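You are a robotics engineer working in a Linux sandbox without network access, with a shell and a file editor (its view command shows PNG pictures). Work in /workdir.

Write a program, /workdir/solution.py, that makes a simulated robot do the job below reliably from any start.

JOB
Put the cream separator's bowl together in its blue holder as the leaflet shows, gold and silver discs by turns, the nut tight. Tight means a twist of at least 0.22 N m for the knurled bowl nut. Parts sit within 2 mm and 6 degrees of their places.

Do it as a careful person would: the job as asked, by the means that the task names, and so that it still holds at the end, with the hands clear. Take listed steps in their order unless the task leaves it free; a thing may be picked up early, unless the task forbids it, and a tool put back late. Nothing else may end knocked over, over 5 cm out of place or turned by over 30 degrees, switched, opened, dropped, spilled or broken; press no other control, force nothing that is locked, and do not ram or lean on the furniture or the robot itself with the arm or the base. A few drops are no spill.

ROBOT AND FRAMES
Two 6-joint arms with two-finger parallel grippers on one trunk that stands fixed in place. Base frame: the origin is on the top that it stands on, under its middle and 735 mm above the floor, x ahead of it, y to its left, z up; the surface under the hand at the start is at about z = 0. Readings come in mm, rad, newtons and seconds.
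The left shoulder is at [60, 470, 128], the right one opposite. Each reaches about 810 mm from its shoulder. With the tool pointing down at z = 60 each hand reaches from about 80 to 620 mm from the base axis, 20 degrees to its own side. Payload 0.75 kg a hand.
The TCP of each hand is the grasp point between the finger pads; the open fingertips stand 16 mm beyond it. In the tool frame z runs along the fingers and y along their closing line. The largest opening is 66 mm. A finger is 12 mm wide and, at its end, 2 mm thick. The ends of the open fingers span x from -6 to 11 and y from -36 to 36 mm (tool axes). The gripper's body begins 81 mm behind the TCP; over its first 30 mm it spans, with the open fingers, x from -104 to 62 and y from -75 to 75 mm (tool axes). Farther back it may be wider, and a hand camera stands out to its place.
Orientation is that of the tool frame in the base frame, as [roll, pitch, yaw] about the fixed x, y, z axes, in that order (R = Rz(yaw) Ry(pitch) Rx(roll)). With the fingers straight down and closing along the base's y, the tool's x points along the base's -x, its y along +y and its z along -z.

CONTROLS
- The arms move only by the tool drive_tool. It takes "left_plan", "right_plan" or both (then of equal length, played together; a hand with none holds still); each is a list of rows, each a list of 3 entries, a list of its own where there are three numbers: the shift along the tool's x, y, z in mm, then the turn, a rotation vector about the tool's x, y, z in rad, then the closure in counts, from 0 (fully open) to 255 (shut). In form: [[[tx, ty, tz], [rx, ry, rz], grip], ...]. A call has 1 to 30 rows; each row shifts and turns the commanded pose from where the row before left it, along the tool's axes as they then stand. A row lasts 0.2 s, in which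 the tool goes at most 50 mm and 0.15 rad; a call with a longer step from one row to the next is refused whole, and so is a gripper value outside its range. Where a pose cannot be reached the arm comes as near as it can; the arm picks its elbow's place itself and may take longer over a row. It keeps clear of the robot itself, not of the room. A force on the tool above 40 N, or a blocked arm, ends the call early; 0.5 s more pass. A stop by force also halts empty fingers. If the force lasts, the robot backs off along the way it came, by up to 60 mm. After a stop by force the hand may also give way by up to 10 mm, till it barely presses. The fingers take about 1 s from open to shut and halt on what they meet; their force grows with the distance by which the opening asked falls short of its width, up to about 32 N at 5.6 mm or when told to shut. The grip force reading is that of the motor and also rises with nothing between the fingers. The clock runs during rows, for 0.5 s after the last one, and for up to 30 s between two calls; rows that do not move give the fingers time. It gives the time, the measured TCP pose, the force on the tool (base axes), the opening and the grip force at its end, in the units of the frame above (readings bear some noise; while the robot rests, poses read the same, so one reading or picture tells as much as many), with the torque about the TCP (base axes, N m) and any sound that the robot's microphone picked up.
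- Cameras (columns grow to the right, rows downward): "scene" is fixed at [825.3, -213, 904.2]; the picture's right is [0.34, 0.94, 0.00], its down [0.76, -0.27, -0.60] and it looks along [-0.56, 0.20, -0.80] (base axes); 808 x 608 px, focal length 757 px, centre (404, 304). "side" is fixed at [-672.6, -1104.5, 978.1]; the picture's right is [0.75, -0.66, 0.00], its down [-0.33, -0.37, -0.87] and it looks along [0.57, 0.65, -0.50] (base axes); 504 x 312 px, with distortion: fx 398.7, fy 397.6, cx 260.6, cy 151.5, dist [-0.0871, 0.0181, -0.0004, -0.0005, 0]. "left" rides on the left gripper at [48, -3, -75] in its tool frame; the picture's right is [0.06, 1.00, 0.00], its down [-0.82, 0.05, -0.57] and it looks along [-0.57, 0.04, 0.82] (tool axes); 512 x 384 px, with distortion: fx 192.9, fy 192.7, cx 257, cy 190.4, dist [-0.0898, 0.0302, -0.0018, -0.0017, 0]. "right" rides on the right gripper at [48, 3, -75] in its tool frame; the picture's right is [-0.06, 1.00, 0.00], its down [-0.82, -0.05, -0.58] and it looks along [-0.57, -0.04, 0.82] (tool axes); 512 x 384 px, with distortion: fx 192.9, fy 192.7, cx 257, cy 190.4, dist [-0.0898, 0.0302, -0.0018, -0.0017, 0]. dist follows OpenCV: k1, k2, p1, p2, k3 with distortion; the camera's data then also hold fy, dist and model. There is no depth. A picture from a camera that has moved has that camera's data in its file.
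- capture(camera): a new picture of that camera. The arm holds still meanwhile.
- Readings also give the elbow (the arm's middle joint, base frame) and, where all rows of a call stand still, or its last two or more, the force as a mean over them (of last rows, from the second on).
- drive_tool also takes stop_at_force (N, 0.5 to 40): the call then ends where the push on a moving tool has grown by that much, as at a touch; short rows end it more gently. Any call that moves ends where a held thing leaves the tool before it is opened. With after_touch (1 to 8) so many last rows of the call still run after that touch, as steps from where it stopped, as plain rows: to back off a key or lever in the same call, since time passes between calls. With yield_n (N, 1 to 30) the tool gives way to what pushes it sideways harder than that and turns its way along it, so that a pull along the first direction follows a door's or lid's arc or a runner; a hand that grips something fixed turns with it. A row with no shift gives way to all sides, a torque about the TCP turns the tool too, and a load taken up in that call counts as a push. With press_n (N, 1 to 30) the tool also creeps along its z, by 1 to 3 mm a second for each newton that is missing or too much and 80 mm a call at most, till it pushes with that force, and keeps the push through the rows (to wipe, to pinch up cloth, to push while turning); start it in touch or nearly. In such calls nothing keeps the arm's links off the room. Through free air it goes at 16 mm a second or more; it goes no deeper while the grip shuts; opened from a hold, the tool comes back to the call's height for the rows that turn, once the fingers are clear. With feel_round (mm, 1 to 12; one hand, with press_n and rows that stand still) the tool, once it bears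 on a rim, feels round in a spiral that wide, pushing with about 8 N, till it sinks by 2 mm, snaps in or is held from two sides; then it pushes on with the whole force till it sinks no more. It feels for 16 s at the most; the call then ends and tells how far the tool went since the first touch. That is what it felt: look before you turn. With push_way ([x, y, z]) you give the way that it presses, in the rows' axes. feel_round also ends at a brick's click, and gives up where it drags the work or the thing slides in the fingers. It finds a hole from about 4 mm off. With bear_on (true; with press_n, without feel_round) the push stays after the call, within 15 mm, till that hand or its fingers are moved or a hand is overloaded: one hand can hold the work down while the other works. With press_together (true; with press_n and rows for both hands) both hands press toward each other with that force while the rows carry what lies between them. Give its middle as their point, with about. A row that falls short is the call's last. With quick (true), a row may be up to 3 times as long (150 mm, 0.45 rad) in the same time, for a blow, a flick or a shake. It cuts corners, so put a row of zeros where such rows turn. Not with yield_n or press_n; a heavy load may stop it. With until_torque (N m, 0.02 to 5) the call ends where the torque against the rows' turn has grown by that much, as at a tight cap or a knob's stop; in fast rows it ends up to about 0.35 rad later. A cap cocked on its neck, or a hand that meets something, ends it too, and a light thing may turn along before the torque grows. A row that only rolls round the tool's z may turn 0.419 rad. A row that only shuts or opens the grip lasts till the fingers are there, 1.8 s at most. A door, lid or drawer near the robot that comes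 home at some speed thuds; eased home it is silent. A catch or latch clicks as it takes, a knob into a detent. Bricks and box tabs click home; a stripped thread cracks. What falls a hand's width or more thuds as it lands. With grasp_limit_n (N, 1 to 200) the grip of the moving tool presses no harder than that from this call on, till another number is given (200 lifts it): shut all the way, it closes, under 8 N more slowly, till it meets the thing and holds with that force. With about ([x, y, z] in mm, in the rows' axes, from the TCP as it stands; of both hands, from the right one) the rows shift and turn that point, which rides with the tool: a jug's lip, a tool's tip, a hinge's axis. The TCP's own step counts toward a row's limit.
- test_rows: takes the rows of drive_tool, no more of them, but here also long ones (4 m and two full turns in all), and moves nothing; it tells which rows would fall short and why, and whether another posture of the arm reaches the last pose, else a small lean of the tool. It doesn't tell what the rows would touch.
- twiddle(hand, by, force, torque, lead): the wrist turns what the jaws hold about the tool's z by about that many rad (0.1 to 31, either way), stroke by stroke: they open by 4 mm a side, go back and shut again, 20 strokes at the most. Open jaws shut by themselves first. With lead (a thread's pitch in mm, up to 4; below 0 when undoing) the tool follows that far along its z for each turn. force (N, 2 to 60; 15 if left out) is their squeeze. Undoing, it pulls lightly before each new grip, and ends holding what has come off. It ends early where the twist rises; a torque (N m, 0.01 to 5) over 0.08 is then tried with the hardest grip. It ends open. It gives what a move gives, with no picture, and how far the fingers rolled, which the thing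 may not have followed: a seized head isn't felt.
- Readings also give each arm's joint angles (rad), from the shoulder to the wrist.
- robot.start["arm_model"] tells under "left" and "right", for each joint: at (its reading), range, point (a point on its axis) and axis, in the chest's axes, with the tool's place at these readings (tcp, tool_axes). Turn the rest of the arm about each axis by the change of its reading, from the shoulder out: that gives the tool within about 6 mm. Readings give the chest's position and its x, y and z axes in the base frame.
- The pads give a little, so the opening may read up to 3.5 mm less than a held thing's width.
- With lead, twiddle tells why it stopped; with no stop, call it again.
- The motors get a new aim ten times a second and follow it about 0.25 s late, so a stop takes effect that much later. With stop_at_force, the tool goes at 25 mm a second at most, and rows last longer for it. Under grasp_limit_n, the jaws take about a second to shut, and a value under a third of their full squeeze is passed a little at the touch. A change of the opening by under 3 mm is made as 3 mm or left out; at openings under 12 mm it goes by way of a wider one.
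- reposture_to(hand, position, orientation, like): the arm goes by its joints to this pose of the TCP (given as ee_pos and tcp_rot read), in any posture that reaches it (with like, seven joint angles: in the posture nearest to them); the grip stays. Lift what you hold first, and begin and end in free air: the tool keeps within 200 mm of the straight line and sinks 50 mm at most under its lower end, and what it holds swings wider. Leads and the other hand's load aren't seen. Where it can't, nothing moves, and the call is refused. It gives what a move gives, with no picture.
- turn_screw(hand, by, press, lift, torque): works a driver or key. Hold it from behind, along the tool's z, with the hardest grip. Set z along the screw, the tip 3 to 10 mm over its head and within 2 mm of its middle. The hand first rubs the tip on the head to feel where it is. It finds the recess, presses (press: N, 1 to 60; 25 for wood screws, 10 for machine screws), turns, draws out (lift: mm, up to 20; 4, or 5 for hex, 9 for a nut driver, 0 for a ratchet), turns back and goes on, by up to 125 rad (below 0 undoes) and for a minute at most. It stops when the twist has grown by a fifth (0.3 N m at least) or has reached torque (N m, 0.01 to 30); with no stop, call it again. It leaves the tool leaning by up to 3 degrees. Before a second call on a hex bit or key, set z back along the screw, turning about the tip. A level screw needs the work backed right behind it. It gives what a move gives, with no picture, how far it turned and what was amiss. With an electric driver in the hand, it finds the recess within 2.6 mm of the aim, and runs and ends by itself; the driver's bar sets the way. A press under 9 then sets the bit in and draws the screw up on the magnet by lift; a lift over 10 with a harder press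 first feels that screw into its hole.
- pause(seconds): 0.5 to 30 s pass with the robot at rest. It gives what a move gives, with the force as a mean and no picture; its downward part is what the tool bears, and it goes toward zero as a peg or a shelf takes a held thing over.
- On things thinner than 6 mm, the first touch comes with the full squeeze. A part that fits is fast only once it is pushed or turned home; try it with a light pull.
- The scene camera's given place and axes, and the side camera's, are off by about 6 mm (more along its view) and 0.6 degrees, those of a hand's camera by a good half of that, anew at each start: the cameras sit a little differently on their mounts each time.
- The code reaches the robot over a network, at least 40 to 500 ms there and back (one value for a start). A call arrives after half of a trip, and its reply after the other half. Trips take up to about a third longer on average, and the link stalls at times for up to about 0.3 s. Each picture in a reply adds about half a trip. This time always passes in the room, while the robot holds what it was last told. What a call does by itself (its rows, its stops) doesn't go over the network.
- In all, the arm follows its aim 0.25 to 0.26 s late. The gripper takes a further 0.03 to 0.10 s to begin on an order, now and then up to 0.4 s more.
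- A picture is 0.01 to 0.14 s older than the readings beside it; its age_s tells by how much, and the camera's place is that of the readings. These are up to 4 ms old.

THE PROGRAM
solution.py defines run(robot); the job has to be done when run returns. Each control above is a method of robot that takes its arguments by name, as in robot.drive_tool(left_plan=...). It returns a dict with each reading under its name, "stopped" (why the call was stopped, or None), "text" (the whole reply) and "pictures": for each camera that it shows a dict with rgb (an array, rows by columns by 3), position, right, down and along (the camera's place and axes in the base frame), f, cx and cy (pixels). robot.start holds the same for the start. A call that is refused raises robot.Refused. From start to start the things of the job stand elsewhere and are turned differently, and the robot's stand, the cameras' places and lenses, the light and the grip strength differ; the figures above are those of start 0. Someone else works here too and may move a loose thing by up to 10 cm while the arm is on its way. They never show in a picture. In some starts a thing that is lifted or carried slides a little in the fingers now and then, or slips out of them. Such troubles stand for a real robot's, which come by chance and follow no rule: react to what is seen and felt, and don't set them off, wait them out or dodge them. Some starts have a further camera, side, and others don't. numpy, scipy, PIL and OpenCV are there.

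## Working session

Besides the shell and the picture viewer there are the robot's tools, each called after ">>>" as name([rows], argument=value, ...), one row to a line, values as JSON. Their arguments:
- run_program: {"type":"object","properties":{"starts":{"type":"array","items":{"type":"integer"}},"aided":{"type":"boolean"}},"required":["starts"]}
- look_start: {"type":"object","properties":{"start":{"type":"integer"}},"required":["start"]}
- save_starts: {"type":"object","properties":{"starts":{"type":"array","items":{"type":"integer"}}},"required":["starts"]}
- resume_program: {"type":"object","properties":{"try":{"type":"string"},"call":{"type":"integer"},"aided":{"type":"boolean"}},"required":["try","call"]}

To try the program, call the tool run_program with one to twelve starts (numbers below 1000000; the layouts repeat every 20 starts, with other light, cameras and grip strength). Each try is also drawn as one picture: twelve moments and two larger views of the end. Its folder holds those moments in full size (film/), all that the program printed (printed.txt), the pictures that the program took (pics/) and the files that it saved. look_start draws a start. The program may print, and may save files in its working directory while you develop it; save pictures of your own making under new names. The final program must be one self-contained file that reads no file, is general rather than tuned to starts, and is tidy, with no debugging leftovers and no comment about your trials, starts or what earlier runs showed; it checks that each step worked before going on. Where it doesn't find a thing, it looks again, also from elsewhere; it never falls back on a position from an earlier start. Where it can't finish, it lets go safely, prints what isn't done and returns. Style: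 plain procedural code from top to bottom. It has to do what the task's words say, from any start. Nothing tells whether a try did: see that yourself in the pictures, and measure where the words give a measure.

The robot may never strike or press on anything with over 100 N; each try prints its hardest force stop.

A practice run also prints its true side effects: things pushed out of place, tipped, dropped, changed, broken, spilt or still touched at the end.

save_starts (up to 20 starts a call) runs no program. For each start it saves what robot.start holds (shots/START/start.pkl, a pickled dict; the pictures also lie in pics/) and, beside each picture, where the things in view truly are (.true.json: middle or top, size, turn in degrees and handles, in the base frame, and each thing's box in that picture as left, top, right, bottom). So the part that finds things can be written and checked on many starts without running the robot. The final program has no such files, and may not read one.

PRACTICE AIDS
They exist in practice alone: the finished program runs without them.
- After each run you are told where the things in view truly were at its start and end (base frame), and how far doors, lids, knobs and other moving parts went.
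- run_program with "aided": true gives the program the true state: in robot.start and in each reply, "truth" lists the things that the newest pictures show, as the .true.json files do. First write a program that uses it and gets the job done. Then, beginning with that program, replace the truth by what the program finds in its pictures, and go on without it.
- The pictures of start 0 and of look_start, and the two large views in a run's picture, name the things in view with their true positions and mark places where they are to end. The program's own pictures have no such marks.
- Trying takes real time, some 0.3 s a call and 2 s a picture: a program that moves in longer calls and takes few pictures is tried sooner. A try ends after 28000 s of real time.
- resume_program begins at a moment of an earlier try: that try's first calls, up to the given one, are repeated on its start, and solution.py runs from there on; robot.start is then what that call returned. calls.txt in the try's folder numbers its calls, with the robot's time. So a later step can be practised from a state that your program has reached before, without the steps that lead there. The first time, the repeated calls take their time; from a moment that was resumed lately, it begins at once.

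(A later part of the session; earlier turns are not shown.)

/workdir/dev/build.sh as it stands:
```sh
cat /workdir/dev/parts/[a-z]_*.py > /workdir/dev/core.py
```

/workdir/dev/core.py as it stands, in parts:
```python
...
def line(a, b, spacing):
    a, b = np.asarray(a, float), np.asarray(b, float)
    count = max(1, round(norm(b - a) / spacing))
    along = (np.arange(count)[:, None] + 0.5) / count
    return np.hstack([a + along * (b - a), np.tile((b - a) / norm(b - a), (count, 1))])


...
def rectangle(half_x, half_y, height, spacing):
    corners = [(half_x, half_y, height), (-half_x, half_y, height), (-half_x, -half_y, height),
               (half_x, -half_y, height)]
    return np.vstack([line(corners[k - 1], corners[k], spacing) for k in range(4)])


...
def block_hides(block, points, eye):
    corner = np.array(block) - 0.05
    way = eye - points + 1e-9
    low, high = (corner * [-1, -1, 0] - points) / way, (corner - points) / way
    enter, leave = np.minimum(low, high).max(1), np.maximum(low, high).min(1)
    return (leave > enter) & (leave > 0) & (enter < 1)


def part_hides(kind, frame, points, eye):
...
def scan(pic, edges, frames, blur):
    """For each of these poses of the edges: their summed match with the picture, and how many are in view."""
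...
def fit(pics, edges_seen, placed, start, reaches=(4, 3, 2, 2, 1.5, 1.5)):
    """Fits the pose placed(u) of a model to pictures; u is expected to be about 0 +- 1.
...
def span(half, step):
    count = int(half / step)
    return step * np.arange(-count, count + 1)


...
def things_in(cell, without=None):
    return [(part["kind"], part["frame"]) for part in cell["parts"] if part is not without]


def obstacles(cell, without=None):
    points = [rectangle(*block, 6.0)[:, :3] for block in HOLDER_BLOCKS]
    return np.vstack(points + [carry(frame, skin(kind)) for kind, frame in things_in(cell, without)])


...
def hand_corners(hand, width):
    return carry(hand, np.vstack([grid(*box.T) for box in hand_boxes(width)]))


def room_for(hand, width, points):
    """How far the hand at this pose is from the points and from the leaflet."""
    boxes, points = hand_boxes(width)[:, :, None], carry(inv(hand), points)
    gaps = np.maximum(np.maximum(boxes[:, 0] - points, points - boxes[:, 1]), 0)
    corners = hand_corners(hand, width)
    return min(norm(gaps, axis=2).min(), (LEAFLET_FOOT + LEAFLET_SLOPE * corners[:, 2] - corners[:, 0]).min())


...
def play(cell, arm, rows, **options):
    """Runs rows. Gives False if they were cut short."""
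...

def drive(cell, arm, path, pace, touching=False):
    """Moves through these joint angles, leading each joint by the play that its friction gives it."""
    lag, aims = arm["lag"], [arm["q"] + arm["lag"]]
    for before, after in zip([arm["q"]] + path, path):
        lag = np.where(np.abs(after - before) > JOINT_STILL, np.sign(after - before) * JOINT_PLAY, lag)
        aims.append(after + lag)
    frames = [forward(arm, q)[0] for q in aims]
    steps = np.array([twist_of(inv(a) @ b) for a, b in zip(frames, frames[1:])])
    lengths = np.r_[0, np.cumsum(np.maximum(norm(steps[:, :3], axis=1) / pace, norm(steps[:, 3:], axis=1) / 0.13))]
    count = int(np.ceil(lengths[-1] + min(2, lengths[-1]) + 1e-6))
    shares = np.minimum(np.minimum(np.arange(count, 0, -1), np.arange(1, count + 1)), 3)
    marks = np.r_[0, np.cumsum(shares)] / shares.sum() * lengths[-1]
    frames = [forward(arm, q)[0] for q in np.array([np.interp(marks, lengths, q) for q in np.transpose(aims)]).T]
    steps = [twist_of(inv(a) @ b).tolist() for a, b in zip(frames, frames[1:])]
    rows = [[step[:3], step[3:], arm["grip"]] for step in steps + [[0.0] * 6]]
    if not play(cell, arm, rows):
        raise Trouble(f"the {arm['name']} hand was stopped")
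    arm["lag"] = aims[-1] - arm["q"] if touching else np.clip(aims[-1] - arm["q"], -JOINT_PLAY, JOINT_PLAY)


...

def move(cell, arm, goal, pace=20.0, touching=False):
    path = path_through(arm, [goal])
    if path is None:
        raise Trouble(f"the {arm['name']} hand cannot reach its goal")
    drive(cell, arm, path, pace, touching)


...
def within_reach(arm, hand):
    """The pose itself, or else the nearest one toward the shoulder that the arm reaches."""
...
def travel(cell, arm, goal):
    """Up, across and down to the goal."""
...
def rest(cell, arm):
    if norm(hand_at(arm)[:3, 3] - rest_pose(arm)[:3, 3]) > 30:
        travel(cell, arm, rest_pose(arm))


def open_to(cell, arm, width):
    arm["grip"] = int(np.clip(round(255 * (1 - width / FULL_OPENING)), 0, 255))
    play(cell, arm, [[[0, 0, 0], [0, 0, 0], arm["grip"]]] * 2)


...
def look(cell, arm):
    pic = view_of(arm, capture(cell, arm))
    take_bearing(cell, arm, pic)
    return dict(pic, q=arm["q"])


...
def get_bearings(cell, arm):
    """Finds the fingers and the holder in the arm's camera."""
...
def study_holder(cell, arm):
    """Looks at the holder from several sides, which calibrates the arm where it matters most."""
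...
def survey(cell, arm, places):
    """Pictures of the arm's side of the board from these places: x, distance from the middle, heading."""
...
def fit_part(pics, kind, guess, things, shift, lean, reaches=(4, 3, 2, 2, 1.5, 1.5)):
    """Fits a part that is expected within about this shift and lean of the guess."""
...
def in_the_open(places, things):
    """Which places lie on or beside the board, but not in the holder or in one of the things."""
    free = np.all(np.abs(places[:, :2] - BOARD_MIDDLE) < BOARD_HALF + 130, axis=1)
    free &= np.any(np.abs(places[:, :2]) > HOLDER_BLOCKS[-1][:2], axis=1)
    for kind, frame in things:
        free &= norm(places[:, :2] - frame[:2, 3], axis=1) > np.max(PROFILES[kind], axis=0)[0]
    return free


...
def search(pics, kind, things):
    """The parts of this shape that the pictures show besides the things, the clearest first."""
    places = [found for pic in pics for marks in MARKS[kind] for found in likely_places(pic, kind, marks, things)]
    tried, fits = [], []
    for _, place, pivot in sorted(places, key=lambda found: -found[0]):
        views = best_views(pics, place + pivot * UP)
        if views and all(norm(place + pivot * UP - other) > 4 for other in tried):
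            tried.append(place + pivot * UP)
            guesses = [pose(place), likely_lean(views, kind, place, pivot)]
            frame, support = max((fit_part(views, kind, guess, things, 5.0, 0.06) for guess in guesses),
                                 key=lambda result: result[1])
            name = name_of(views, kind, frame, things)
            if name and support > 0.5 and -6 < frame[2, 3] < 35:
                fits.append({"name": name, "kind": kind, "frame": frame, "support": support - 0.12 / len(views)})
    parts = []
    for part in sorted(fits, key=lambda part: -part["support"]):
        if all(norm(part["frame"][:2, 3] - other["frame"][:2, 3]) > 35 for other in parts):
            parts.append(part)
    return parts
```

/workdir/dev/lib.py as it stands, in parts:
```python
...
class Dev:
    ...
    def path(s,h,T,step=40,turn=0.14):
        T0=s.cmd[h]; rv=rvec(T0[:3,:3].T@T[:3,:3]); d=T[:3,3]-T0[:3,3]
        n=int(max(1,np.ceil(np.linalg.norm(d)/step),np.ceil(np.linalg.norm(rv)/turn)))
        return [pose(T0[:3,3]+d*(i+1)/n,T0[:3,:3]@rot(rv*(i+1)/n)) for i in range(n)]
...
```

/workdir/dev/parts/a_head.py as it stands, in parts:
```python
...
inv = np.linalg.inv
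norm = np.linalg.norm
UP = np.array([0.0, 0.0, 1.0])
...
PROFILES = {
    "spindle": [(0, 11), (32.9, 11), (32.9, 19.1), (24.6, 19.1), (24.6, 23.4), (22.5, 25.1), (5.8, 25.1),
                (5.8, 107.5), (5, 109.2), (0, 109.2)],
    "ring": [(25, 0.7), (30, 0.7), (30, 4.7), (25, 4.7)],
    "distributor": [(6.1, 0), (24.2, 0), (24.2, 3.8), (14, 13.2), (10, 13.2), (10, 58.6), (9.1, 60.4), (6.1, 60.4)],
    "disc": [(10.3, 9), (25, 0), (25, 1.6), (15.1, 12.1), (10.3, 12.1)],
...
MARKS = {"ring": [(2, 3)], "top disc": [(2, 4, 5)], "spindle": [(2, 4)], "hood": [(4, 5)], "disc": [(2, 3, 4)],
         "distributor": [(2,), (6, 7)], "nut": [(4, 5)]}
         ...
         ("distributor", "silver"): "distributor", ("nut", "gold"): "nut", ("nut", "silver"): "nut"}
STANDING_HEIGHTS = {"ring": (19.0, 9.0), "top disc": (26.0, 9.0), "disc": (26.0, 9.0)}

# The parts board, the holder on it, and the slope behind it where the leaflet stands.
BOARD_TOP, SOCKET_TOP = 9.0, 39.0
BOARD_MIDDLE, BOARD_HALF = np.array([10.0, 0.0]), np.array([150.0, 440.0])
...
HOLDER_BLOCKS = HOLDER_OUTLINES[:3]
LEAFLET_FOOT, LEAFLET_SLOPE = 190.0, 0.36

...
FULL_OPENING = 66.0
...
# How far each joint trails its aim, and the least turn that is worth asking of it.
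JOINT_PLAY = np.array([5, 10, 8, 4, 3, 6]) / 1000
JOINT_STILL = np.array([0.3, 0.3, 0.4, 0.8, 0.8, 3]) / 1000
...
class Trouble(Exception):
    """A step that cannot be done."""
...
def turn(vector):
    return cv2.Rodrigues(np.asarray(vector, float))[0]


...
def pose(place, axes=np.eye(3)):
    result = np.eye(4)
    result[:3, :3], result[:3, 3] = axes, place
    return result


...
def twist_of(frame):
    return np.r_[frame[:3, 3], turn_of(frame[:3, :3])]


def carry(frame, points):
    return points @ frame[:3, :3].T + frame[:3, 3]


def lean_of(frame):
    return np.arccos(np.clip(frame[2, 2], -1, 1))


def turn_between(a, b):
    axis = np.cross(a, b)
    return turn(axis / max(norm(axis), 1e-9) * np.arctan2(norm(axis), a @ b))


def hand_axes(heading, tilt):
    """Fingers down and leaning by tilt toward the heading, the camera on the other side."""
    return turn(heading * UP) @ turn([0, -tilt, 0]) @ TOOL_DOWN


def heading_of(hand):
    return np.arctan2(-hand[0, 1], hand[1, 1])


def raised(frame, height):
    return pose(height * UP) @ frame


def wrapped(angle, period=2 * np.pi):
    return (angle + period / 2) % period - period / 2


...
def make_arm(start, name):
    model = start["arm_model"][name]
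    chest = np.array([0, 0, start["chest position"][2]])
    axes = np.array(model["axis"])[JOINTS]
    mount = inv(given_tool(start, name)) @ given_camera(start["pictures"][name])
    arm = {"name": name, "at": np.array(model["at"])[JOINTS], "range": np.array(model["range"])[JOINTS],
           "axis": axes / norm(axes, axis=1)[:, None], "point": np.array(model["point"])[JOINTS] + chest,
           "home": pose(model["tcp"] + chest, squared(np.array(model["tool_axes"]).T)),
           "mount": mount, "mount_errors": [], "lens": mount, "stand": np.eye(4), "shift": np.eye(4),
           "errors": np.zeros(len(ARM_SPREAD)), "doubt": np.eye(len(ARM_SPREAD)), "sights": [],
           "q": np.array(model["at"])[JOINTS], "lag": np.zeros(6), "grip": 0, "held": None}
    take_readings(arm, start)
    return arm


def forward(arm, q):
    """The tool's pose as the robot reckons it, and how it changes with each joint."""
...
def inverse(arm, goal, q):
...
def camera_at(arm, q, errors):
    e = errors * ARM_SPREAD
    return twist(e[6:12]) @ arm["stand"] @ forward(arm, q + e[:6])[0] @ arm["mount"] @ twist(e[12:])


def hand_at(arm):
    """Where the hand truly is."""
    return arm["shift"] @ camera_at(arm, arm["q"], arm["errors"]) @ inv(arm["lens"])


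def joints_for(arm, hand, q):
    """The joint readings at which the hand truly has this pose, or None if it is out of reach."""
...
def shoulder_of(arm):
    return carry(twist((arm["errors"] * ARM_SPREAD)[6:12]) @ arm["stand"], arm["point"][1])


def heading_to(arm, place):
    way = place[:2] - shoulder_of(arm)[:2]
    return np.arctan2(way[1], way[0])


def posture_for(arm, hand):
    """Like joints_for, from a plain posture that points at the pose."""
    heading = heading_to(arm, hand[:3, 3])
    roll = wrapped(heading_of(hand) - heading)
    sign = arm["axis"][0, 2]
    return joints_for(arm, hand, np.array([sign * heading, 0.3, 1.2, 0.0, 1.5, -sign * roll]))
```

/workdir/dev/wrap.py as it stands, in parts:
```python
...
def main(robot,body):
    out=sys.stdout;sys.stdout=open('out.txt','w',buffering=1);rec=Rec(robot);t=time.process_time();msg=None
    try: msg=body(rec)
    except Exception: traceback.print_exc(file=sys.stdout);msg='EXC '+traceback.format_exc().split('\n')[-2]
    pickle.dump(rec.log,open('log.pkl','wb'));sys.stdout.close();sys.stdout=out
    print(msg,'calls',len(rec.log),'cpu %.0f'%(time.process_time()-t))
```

```bash
cd /workdir/dev; python - <<'E'
s=open('parts/a_head.py').read()
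s=s.replace("LEAFLET_FOOT, LEAFLET_SLOPE = 190.0, 0.36","LEAFLET_FOOT, LEAFLET_SLOPE, LEAFLET_HALF = 190.0, 0.36, 300.0")
s=s.replace('"ring": (19.0, 9.0)','"ring": (19.0,)')
s=s.replace('''JOINT_PLAY = np.array([5, 10, 8, 4, 3, 6]) / 1000''','''JOINT_PLAY = np.array([4, 10, 7, 1.5, 2, 4]) / 1000''')
s=s.replace('''"lag": np.zeros(6), "grip": 0, "held": None}''','''"lag": np.zeros(6), "play": JOINT_PLAY.copy(),
           "grip": 0, "held": None}''')
s=s.replace('''
# The parts board, the holder on it''','''
# How a part is held: the height on it, its width there, the place on the pads (tool x and z), the squeeze.
GRIPS = {"spindle": (72, 12, 3.5, 6, 30), "ring": (2.7, 60, 3.5, 12.5, 4), "distributor": (48, 20, 3.5, 6, 20),
         "disc": (1, 50, 3.5, 12.5, 15), "top disc": (21, 30, 3.5, 11, 20), "hood": (68, 40, 3.5, 10, 25),
         "nut": (11.5, 33, 0.0, 9, 20)}
# The leaflet's steps: the part, and the height of its seat over the spindle's foot.
STEPS = [("spindle", 0.0), ("ring", 19.0), ("distributor", 25.0)]
STEPS += [(("gold disc", "silver disc")[k % 2], 28.0 + 3.0 * k) for k in range(8)]
STEPS += [("top disc", 52.0), ("hood", 24.0), ("nut", 98.5)]
# Heights over the spindle's foot: where a part first comes near something, and where it meets its fit.
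ENTRIES = {"spindle": (11, 11), "ring": (25, 25), "distributor": (109, 109), "disc": (100, 76.5),
           "top disc": (100, 76.5), "hood": (70, 40), "nut": (109, 109)}
FOOT_HALF, FOOT_HEIGHT = 12.0, 11.0

# The parts board, the holder on it''')
open('parts/a_head.py','w').write(s)

s=open('parts/e_find.py').read()
s=s.replace('''    for kind, frame in things:
        free &=''','''    free &= (places[:, 0] < LEAFLET_FOOT - 15) | (np.abs(places[:, 1]) > LEAFLET_HALF - 50)
    for kind, frame in things:
        free &=''')
s=s.replace('''            if name and support > 0.5 and -6 < frame[2, 3] < 35:
                fits.append({"name": name, "kind": kind, "frame": frame, "support": support - 0.12 / len(views)})''','''            support -= 0.12 / len(views) + 0.2 * lean_of(frame)
            if name and support > 0.5 and lean_of(frame) < 0.45 and -6 < frame[2, 3] < 35:
                fits.append({"name": name, "kind": kind, "frame": frame, "support": support})''')
s+='''

def take_stock(cell, pics, kinds):
    """Adds what the pictures show to the list of parts, up to the number of each that the bowl has."""
    wanted = [name for name, _ in STEPS]
    for kind in kinds:
        for part in search(pics, kind, things_in(cell)):
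            if sum(other["name"] == part["name"] for other in cell["parts"]) < wanted.count(part["name"]):
                cell["parts"].append(part)


def upright(frame):
    return pose(frame[:3, 3], turn_between(frame[:3, 2], UP) @ frame[:3, :3])


def plainest(fits):
    """The first of these fits that is about as good as the best."""
    best = max(support for _, support in fits)
    return next(result for result in fits if result[1] > best - 0.04)


def measure(cell, part, pics, shift):
    """Measures a standing part anew. Gives False if it is not there."""
    kind, things = part["kind"], things_in(cell, part)
    reaches = (8, 6, 4, 3, 2, 1.5, 1.5) if shift > 2 else (3, 2, 1.5, 1.5)
    loose = fit_part(pics, kind, part["frame"], things, shift, 0.08, reaches)
    fits = [fit_part(pics, kind, upright(start), things, shift, 0.001, reaches) for start in (part["frame"], loose[0])]
    frame, support = plainest(fits + [loose])
    if support < 0.55:
        return False
    part["frame"] = frame
    return True
'''
open('parts/e_find.py','w').write(s)

s=open('parts/c_motion.py').read()
s=s.replace('''    corners = hand_corners(hand, width)
    return min(norm(gaps, axis=2).min(), (LEAFLET_FOOT + LEAFLET_SLOPE * corners[:, 2] - corners[:, 0]).min())''','''    x, y, z = hand_corners(hand, width).T
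    to_leaflet = np.maximum(LEAFLET_FOOT + LEAFLET_SLOPE * z - x, np.abs(y) - LEAFLET_HALF)
    return min(norm(gaps, axis=2).min(), to_leaflet.min())''')
s=s.replace('def drive(cell, arm, path, pace, touching=False):','def drive(cell, arm, path, pace):')
s=s.replace('np.sign(after - before) * JOINT_PLAY, lag)','np.sign(after - before) * arm["play"], lag)')
s=s.replace('''    arm["lag"] = aims[-1] - arm["q"] if touching else np.clip(aims[-1] - arm["q"], -JOINT_PLAY, JOINT_PLAY)''','''    arm["lag"] = np.clip(aims[-1] - arm["q"], -arm["play"], arm["play"])


def ease(cell, arm, shift, pace=4.0):
    """Shifts the hand without turning it, which the arm does more smoothly. Learns the first joint's play."""
    q, lag, play_now = arm["q"], arm["lag"], arm["play"][0]
    goal = joints_for(arm, pose(shift) @ hand_at(arm), q)
    if goal is None:
        raise Trouble(f"the {arm['name']} hand cannot reach its goal")
    swing = goal[0] - q[0]
    lead = np.sign(swing) * play_now - lag[0] if abs(swing) > JOINT_STILL[0] else 0.0
    step = carry(inv(forward(arm, q)[0]), forward(arm, goal + lead * np.eye(6)[0])[0][:3, 3])
    aim = inverse(arm, forward(arm, q + lag)[0] @ pose(step), q)
    count = 1 + int(norm(step) / pace)
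    rows = [[(step / count).tolist(), [0, 0, 0], arm["grip"]]] * count + [[[0, 0, 0], [0, 0, 0], arm["grip"]]]
    if aim is None or not play(cell, arm, rows):
        raise Trouble(f"the {arm['name']} hand was stopped")
    if abs(lead) > play_now:
        short = (goal[0] - arm["q"][0]) * np.sign(swing)
        arm["play"][0] = np.clip(play_now + 0.4 * short, 0.002, 0.009)
    arm["lag"] = aim - arm["q"]
    arm["lag"][0] = np.clip(arm["lag"][0], -play_now, play_now)''')
s=s.replace('def move(cell, arm, goal, pace=20.0, touching=False):','def move(cell, arm, goal, pace=20.0):').replace('drive(cell, arm, path, pace, touching)','drive(cell, arm, path, pace)')
s=s.replace('''def open_to(cell, arm, width):
    arm["grip"] = int(np.clip(round(255 * (1 - width / FULL_OPENING)), 0, 255))
    play(cell, arm, [[[0, 0, 0], [0, 0, 0], arm["grip"]]] * 2)''','''def open_to(cell, arm, width, **options):
    arm["grip"] = int(np.clip(round(255 * (1 - width / FULL_OPENING)), 0, 255))
    play(cell, arm, [[[0, 0, 0], [0, 0, 0], arm["grip"]]] * 3, **options)''')
open('parts/c_motion.py','w').write(s)
E
cat > parts/f_handle.py <<'E'


# ---------------------------------------------------------------- choosing a grip

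def grip_pose(kind, frame, heading, tilt):
    height, _, pad_x, pad_z, _ = GRIPS[kind]
    axes = turn_between(UP, frame[:3, 2]) @ hand_axes(heading, tilt)
    return pose(carry(frame, height * UP) - axes @ [pad_x, 0, pad_z], axes)


def hover_height(kind):
    return max(45.0, np.max(PROFILES[kind], axis=0)[1] - GRIPS[kind][0] + 30)


def strain(arm, hands):
    """A cost for how nearly these poses stretch the arm out; infinite if one is out of reach."""
    postures = [posture_for(arm, hand) for hand in hands]
    if any(q is None for q in postures):
        return np.inf
    return max(3 * max(0, 1.0 - q[2]) ** 2 + 3 * max(0, 0.5 - abs(q[4])) for q in postures)


def seat_strain(arm, kind, tilt):
    top = pose((SOCKET_TOP - FOOT_HEIGHT + ENTRIES[kind][0] + 25) * UP)
    rolls = (-0.8, 0.8) if kind == "spindle" else (0.0,)
    return strain(arm, [grip_pose(kind, top, heading_to(arm, np.zeros(3)) + roll, tilt) for roll in rolls])


def best_grip(cell, part, choices):
    """The best way to take a part, from choices of (cost, arm, tilt): the arm, the heading and the tilt."""
    kind, frame, points = part["kind"], part["frame"], obstacles(cell, part)
    ways = [(cost + 0.1 * abs(roll), arm, heading_to(arm, frame[:3, 3]) + roll, tilt)
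            for cost, arm, tilt in choices if cost < np.inf for roll in span(2.8, 0.2)]
    least, best = np.inf, None
    for cost, arm, heading, tilt in sorted(ways, key=lambda way: way[0]):
        if cost < least:
            hand = grip_pose(kind, frame, heading, tilt)
            hands = [pose(share * hover_height(kind) * frame[:3, 2]) @ hand for share in (0, 0.5, 1)]
            cost += strain(arm, hands[::2])
        if cost < least:
            room = min(room_for(hand, FULL_OPENING, points) for hand in hands)
            cost += 0.1 * max(0, 12 - room) if room > 2 else np.inf
        if cost < least:
            least, best = cost, (arm, heading, tilt)
    return best


def plan_grip(cell, part):
    tilts = [0.0] if part["kind"] == "nut" else np.arange(0, 0.65, 0.08)
    return best_grip(cell, part, [(tilt + seat_strain(arm, part["kind"], tilt), arm, tilt)
                                  for arm in cell["arms"] for tilt in tilts])


# ---------------------------------------------------------------- taking parts

def other_arm(cell, arm):
    return next(other for other in cell["arms"] if other is not arm)


def check_hold(cell, arm):
    """Looks, and measures how the held part sits in the hand."""
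    part, pic = arm["held"], look(cell, arm)
    hand, things = pic["pose"] @ inv(arm["lens"]), things_in(cell, part)
    guess = hand @ part["in hand"]
    frame, support = plainest([fit_part([pic], part["kind"], guess, things, 0.4, 0.008, (3, 2, 1.5, 1.5)),
                               fit_part([pic], part["kind"], guess, things, 4.0, 0.15, (10, 8, 6, 4, 3, 2, 1.5, 1.5))])
    note("hold", part["name"], support, twist_of(inv(hand) @ frame @ inv(part["in hand"]) ), arm["width"], twist_of(arm["shift"] @ pose(hand[:3,3]))[:3]-hand[:3,3])
    if support < 0.45 or arm["width"] < GRIPS[part["kind"]][1] - 8:
        raise Trouble(f"the {part['name']} is not in the hand")
    part["frame"], part["in hand"] = frame, inv(hand) @ frame


def pick_up(cell, part, arm, heading, tilt):
    kind = part["kind"]
    height, width, pad_x, pad_z, squeeze = GRIPS[kind]

    def over(distance):
        return pose(distance * part["frame"][:3, 2]) @ grip_pose(kind, part["frame"], heading, tilt)

    rest(cell, other_arm(cell, arm))
    travel(cell, arm, over(hover_height(kind)))
    pics = [look(cell, arm)]
    if not measure(cell, part, pics, 5.0):
        raise Trouble(f"the {part['name']} is not where it was")
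    move(cell, arm, over(hover_height(kind) - 25), 10.0)
    pics.append(look(cell, arm))
    if not measure(cell, part, pics, 1.5):
        raise Trouble(f"the {part['name']} is not where it was")
    note("pick", part["name"], arm["name"], heading, tilt, part["frame"][:3, 3], lean_of(part["frame"]))
    for distance in (11, 5, 0, 0, 0):
        miss = over(distance)[:3, 3] - hand_at(arm)[:3, 3]
        if distance or norm(miss) > 0.9:
            ease(cell, arm, miss)
    note("  at", over(0)[:3, 3] - hand_at(arm)[:3, 3])
    open_to(cell, arm, 0.0, grasp_limit_n=squeeze)
    in_hand = inv(hand_at(arm)) @ part["frame"]
    part["in hand"] = pose([0, -carry(in_hand, height * UP)[1], 0]) @ in_hand
    arm["held"] = part
    check_hold(cell, arm)
    move(cell, arm, pose(25 * part["frame"][:3, 2]) @ hand_at(arm), 5.0)
    check_hold(cell, arm)


def let_go(cell, arm):
    part = arm["held"]
    part["frame"] = hand_at(arm) @ part["in hand"]
    arm["held"] = None
    open_to(cell, arm, GRIPS[part["kind"]][1] + 14)
    move(cell, arm, raised(hand_at(arm), 25), 6.0)
    open_to(cell, arm, FULL_OPENING)


# ---------------------------------------------------------------- the spindle's square foot

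def foot_edges(frame, eye):
    corners = FOOT_HALF * np.array([[1, 1, 0], [-1, 1, 0], [-1, -1, 0], [1, -1, 0]])
    edges = np.vstack([line(corner, corner + FOOT_HEIGHT * UP, 1.0) for corner in corners]
                      + [rectangle(FOOT_HALF, FOOT_HALF, 0.0, 1.5)])
    eye = carry(inv(frame), eye)
    hidden = block_hides((FOOT_HALF, FOOT_HALF, FOOT_HEIGHT), edges[:, :3] - 0.05 * UP, eye)
    return edges[~hidden & ~part_hides("spindle", np.eye(4), edges[:, :3], eye)]


def show_part(cell, arm, roll=0.0):
    """Holds the part up and gives the other hand's picture of it from a little below."""
    part, other = arm["held"], other_arm(cell, arm)
    place = np.array([-70, (shoulder_of(arm)[1] + shoulder_of(other)[1]) / 2, 215])
    travel(cell, arm, within_reach(arm, hand_for(part, pose(place), heading_to(arm, place) + roll)))
    check_hold(cell, arm)
    heading = heading_to(other, part["frame"][:3, 3])
    axes = hand_axes(heading, 0.68)
    eye = part["frame"][:3, 3] - turn(heading * UP) @ [185, 0, 42]
    travel(cell, other, pose(eye - axes @ other["lens"][:3, 3], axes))
    return look(cell, other)


def find_foot(cell, arm):
    part = arm["held"]
    pic = show_part(cell, arm)
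    frame, support = fit_part([pic], "spindle", part["frame"], [], 2.0, 0.01, (5, 4, 3, 2, 1.5, 1.5))
    turns = span(np.pi / 4, 0.02)
    scores = []
    for angle in turns:
        turned = frame @ pose(np.zeros(3), turn(angle * UP))
        total, count = scan(pic, foot_edges(turned, pic["pose"][:3, 3]), turned[None], 0.5)
        scores.append(total[0] / max(count[0], 20))
    note("foot", support, frame[:3, 3] - part["frame"][:3, 3], np.array(scores)[::3])
    keep("foot", (pic, frame))
    part["in hand"] = part["in hand"] @ pose(np.zeros(3), turn(turns[np.argmax(scores)] * UP))
    rest(cell, other_arm(cell, arm))


# ---------------------------------------------------------------- setting parts on

def hand_for(part, frame, heading):
    """The hand's pose that holds the part at this frame, but for a turn about the part's axis."""
    swing = wrapped(heading - heading_of(frame @ inv(part["in hand"])))
    if part["kind"] == "spindle" and frame[2, 3] < 200:
        swing -= wrapped(swing, np.pi / 2)
    return frame @ pose(np.zeros(3), turn(swing * UP)) @ inv(part["in hand"])


def miss_of(arm, frame):
    """How far the held part's mouth is from where this frame has it."""
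    mouth = MOUTHS.get(arm["held"]["kind"], 0.0) * UP
    return carry(frame, mouth) - carry(hand_at(arm) @ arm["held"]["in hand"], mouth)


MOUTHS = {"disc": 9.0, "top disc": 9.0, "hood": 69.0}


def set_on(cell, arm, axis, seat):
    part = arm["held"]
    near, entry = ENTRIES[part["kind"]]
    heading = heading_to(arm, axis[:3, 3])
    travel(cell, arm, hand_for(part, raised(axis, near + 30), heading))
    check_hold(cell, arm)
    move(cell, arm, hand_for(part, raised(axis, near + 16), heading), 6.0)
    check_hold(cell, arm)
    heights = [near + 8] + list(np.arange(near + 2, entry + 9, -12.0)) + [entry + 4.5]
    for height in heights:
        ease(cell, arm, miss_of(arm, raised(axis, height)))
        note("  ease", height, miss_of(arm, raised(axis, height)), lean_of(hand_at(arm) @ part["in hand"]))
    check_hold(cell, arm)
    for height in (entry + 3, entry + 2, entry + 1.5, entry + 1, entry + 1):
        miss = miss_of(arm, raised(axis, height))
        if norm(miss[:2]) < 0.4:
            break
        ease(cell, arm, miss)
        note("  fine", height, miss_of(arm, raised(axis, height)), arm["play"][0] * 1000)
    height = entry - 5
    while True:
        height = max(height, seat + 1)
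        ease(cell, arm, miss_of(arm, raised(axis, height)), 2.0)
        note("  down", height, miss_of(arm, raised(axis, height)), lean_of(hand_at(arm) @ part["in hand"]))
        if height == seat + 1 or miss_of(arm, raised(axis, height))[2] < -6:
            break
        height -= 12
    check_hold(cell, arm)


def note(*a):
    print(*[np.round(x, 3) if isinstance(x, (float, np.ndarray)) else x for x in a])


def keep(name, what):
    import pickle
    pickle.dump(what, open(name + ".pkl", "wb"))
E
sh build.sh
cat > /workdir/solution.py <<'E'
import sys; sys.path.insert(0,'/workdir/dev')
import wrap,pickle
from core import *
def tr(robot,H):
    T=[l[2]['truth'] for l in robot.log if l[2].get('truth')][-1]
    print('   TRUE #%d'%(len(robot.log)-1),[(t['name'][-10:],(np.array(t['centre'])-H)[:2].tolist(),t['foot_top_z'],t['tilt'],t['yaw']) for t in T if 'separ' not in t['name'] and norm((np.array(t['centre'])-H)[:2])<60][-3:])
def body(robot):
    H=np.array([t for t in robot.start['truth'] if 'holder' in t['name']][0]['centre'])*[1,1,0]
    cell={'robot':robot,'parts':[],'arms':[make_arm(robot.start,n) for n in('left','right')]}
    for arm in cell['arms']: get_bearings(cell,arm)
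    pics={}
    for arm in cell['arms']:
        rest(cell,other_arm(cell,arm))
        P=study_holder(cell,arm)+survey(cell,arm,[(130,240,0.2),(60,330,0),(0,200,0),(-70,320,0),(-120,200,-0.1)])
        for p in P:p['pose']=camera_at(arm,p['q'],arm['errors'])
        pics[arm['name']]=P
    for kind in MARKS: take_stock(cell,pics['left' if 'disc' in kind else 'right'],[kind])
    print([(p['name'],p['frame'][:3,3].round(),round(p['support'],2)) for p in cell['parts']])
    axis=pose((SOCKET_TOP-FOOT_HEIGHT)*UP)
    for name,seat in STEPS[:-1]:
        part=min([p for p in cell['parts'] if p['name']==name and 'done' not in p],key=lambda p:norm(p['frame'][:2,3]))
        arm,heading,tilt=plan_grip(cell,part)
        print('=====',name,'#',len(robot.log))
        pick_up(cell,part,arm,heading,tilt)
        if name=='spindle': find_foot(cell,arm);tr(robot,H)
        elif name in('distributor','top disc','hood') or seat==28: keep(name,(show_part(cell,arm),part['frame']));rest(cell,other_arm(cell,arm))
        set_on(cell,arm,axis,seat);tr(robot,H)
        let_go(cell,arm);part['done']=1
        P=[look(cell,arm)];ok=measure(cell,part,P,3.);print('seated',ok,part['frame'][:3,3]-axis[:3,3],lean_of(part['frame']));tr(robot,H)
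        if name=='spindle': axis=pose(np.r_[part['frame'][:2,3],axis[2,3]])
    return 'ok'
def run(robot): wrap.main(robot,body)
E
```

```text
(no output)
```

>>> run_program(starts=[0], aided=true)

```text
start 0: the program ran to its end; ended at 147 s after 85 calls; force stops 0; side effects: skim board is still touched; skim ring is still touched; picture: runs/008_start0/film.png
truly, at the start (base frame, mm): bowl spindle middle [464.0, -147.0, 64.0], turned 66.0 degrees; sealing ring middle [415.0, -260.0, 22.0], turned -90.0 degrees; milk distributor middle [353.0, -391.0, 39.0], turned -34.0 degrees; pipped disc middle [340.0, 270.0, 32.0], turned -90.0 degrees; plain disc middle [250.0, 185.0, 32.0], turned -90.0 degrees; pipped disc middle [250.0, 355.0, 32.0], turned -90.0 degrees; plain disc middle [340.0, 185.0, 32.0], turned -90.0 degrees; pipped disc middle [430.0, 270.0, 32.0], turned -90.0 degrees; plain disc middle [340.0, 355.0, 32.0], turned -90.0 degrees; pipped disc middle [430.0, 185.0, 32.0], turned -90.0 degrees; plain disc middle [250.0, 270.0, 32.0], turned -90.0 degrees; necked top disc middle [430.0, 355.0, 39.0], turned -90.0 degrees; bowl hood middle [261.0, -390.0, 46.0], turned 38.0 degrees; knurled bowl nut middle [285.0, -295.0, 18.0], turned -90.0 degrees; separator bowl holder middle [335.0, 15.0, 24.0], turned -90.0 degrees; separator parts board middle [345.0, 15.0, 20.0], turned -90.0 degrees
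truly, at the end (base frame, mm): bowl spindle middle [335.0, 15.0, 83.0], turned 89.0 degrees; sealing ring middle [415.0, -261.0, 22.0], turned -91.0 degrees; milk distributor middle [353.0, -391.0, 39.0], turned -34.0 degrees; pipped disc middle [340.0, 270.0, 32.0], turned -90.0 degrees; plain disc middle [250.0, 185.0, 32.0], turned -90.0 degrees; pipped disc middle [250.0, 355.0, 32.0], turned -90.0 degrees; plain disc middle [340.0, 185.0, 32.0], turned -90.0 degrees; pipped disc middle [430.0, 270.0, 32.0], turned -90.0 degrees; plain disc middle [340.0, 355.0, 32.0], turned -90.0 degrees; pipped disc middle [430.0, 185.0, 32.0], turned -90.0 degrees; plain disc middle [250.0, 270.0, 32.0], turned -90.0 degrees; necked top disc middle [430.0, 355.0, 39.0], turned -90.0 degrees; bowl hood middle [261.0, -390.0, 46.0], turned 38.0 degrees; knurled bowl nut middle [285.0, -295.0, 18.0], turned -90.0 degrees; separator bowl holder middle [335.0, 15.0, 24.0], turned -90.0 degrees; separator parts board middle [345.0, 15.0, 20.0], turned -90.0 degrees
EXC core.Trouble: the ring is not in the hand calls 86 cpu 53
```

```bash
cd /workdir/runs; cut -c1-260 008_start0/out.txt | head -90
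```

```text
[('ring', array([  80., -275.,   20.]), np.float64(0.88)), ('top disc', array([ 95., 340.,  27.]), np.float64(0.91)), ('spindle', array([ 129., -162.,    9.]), np.float64(0.79)), ('hood', array([ -74., -405.,    9.]), np.float64(0.77)), ('gold disc', array([  
===== spindle # 43
pick spindle right 0.682 0.24 [ 129.24 -161.87    8.74] 0.0
  at [0.02 1.09 0.66]
hold spindle 0.84578294 [ 0.19 -0.18 -0.19 -0.01  0.01  0.  ] 11.3 [ 0.19 -0.1   0.08]
hold spindle 0.8345481 [ 0.02  0.02  0.06  0.   -0.01 -0.  ] 11.3 [ 0.04 -0.07 -0.03]
hold spindle 0.8590305 [ 0.09  0.05 -0.03  0.   -0.   -0.  ] 11.3 [ 0.07 -0.51  0.23]
foot 0.7508304 [0.08 0.77 0.84] [0.43 0.43 0.47 0.48 0.52 0.52 0.56 0.55 0.42 0.28 0.12 0.07 0.09 0.1  0.13 0.15 0.26 0.36 0.38 0.46 0.46 0.46 0.45 0.43 0.43 0.42 0.43]
   TRUE #60 []
hold spindle 0.89155626 [-0.03  0.03  0.04  0.   -0.   -0.  ] 11.3 [ 0.26 -0.21  0.17]
hold spindle 0.8929198 [ 0.01  0.01 -0.01 -0.    0.    0.  ] 11.3 [0.06 0.02 0.04]
  ease 19 [ 0.16 -0.05 -0.97] 0.004
  ease 15.5 [-0.15 -0.05 -1.66] 0.006
hold spindle 0.9040904 [ 0.01 -0.02 -0.01 -0.   -0.    0.  ] 11.3 [ 0.33 -0.3  -0.17]
  down 6 [-0.8   0.44 -2.85] 0.01
  down 1.0 [-0.53 -0.42 -2.64] 0.014
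hold spindle 0.86545515 [ 0.06 -0.   -0.01  0.   -0.   -0.  ] 11.3 [ 0.48 -0.07  0.15]
   TRUE #70 [('wl spindle', [0.0, -1.0], [31.0, 142.0], 1, 90.0)]
seated True [ 0.39  0.2  -0.43] 0.00018998050228002678
   TRUE #74 [('wl spindle', [0.0, 0.0], [28.0, 137.0], 0, 89.0)]
===== ring # 75
pick ring right 0.541 0.08 [  79.71 -275.15   19.09] 0.0
  at [-1.15 -0.29  0.42]
hold ring 0.28140166 [ 0.15 -0.22  0.35 -0.    0.    0.  ] 43.7 [0. 0. 0.]
Traceback (most recent call last):
  File "/workdir/dev/wrap.py", line 26, in main
    try: msg=body(rec)
             ~~~~^^^^^
  File "solution.py", line 24, in body
    pick_up(cell,part,arm,heading,tilt)
    ~~~~~~~^^^^^^^^^^^^^^^^^^^^^^^^^^^^
  File "/workdir/dev/core.py", line 1050, in pick_up
    check_hold(cell, arm)
    ~~~~~~~~~~^^^^^^^^^^^
  File "/workdir/dev/core.py", line 1020, in check_hold
    raise Trouble(f"the {part['name']} is not in the hand")
core.Trouble: the ring is not in the hand
```

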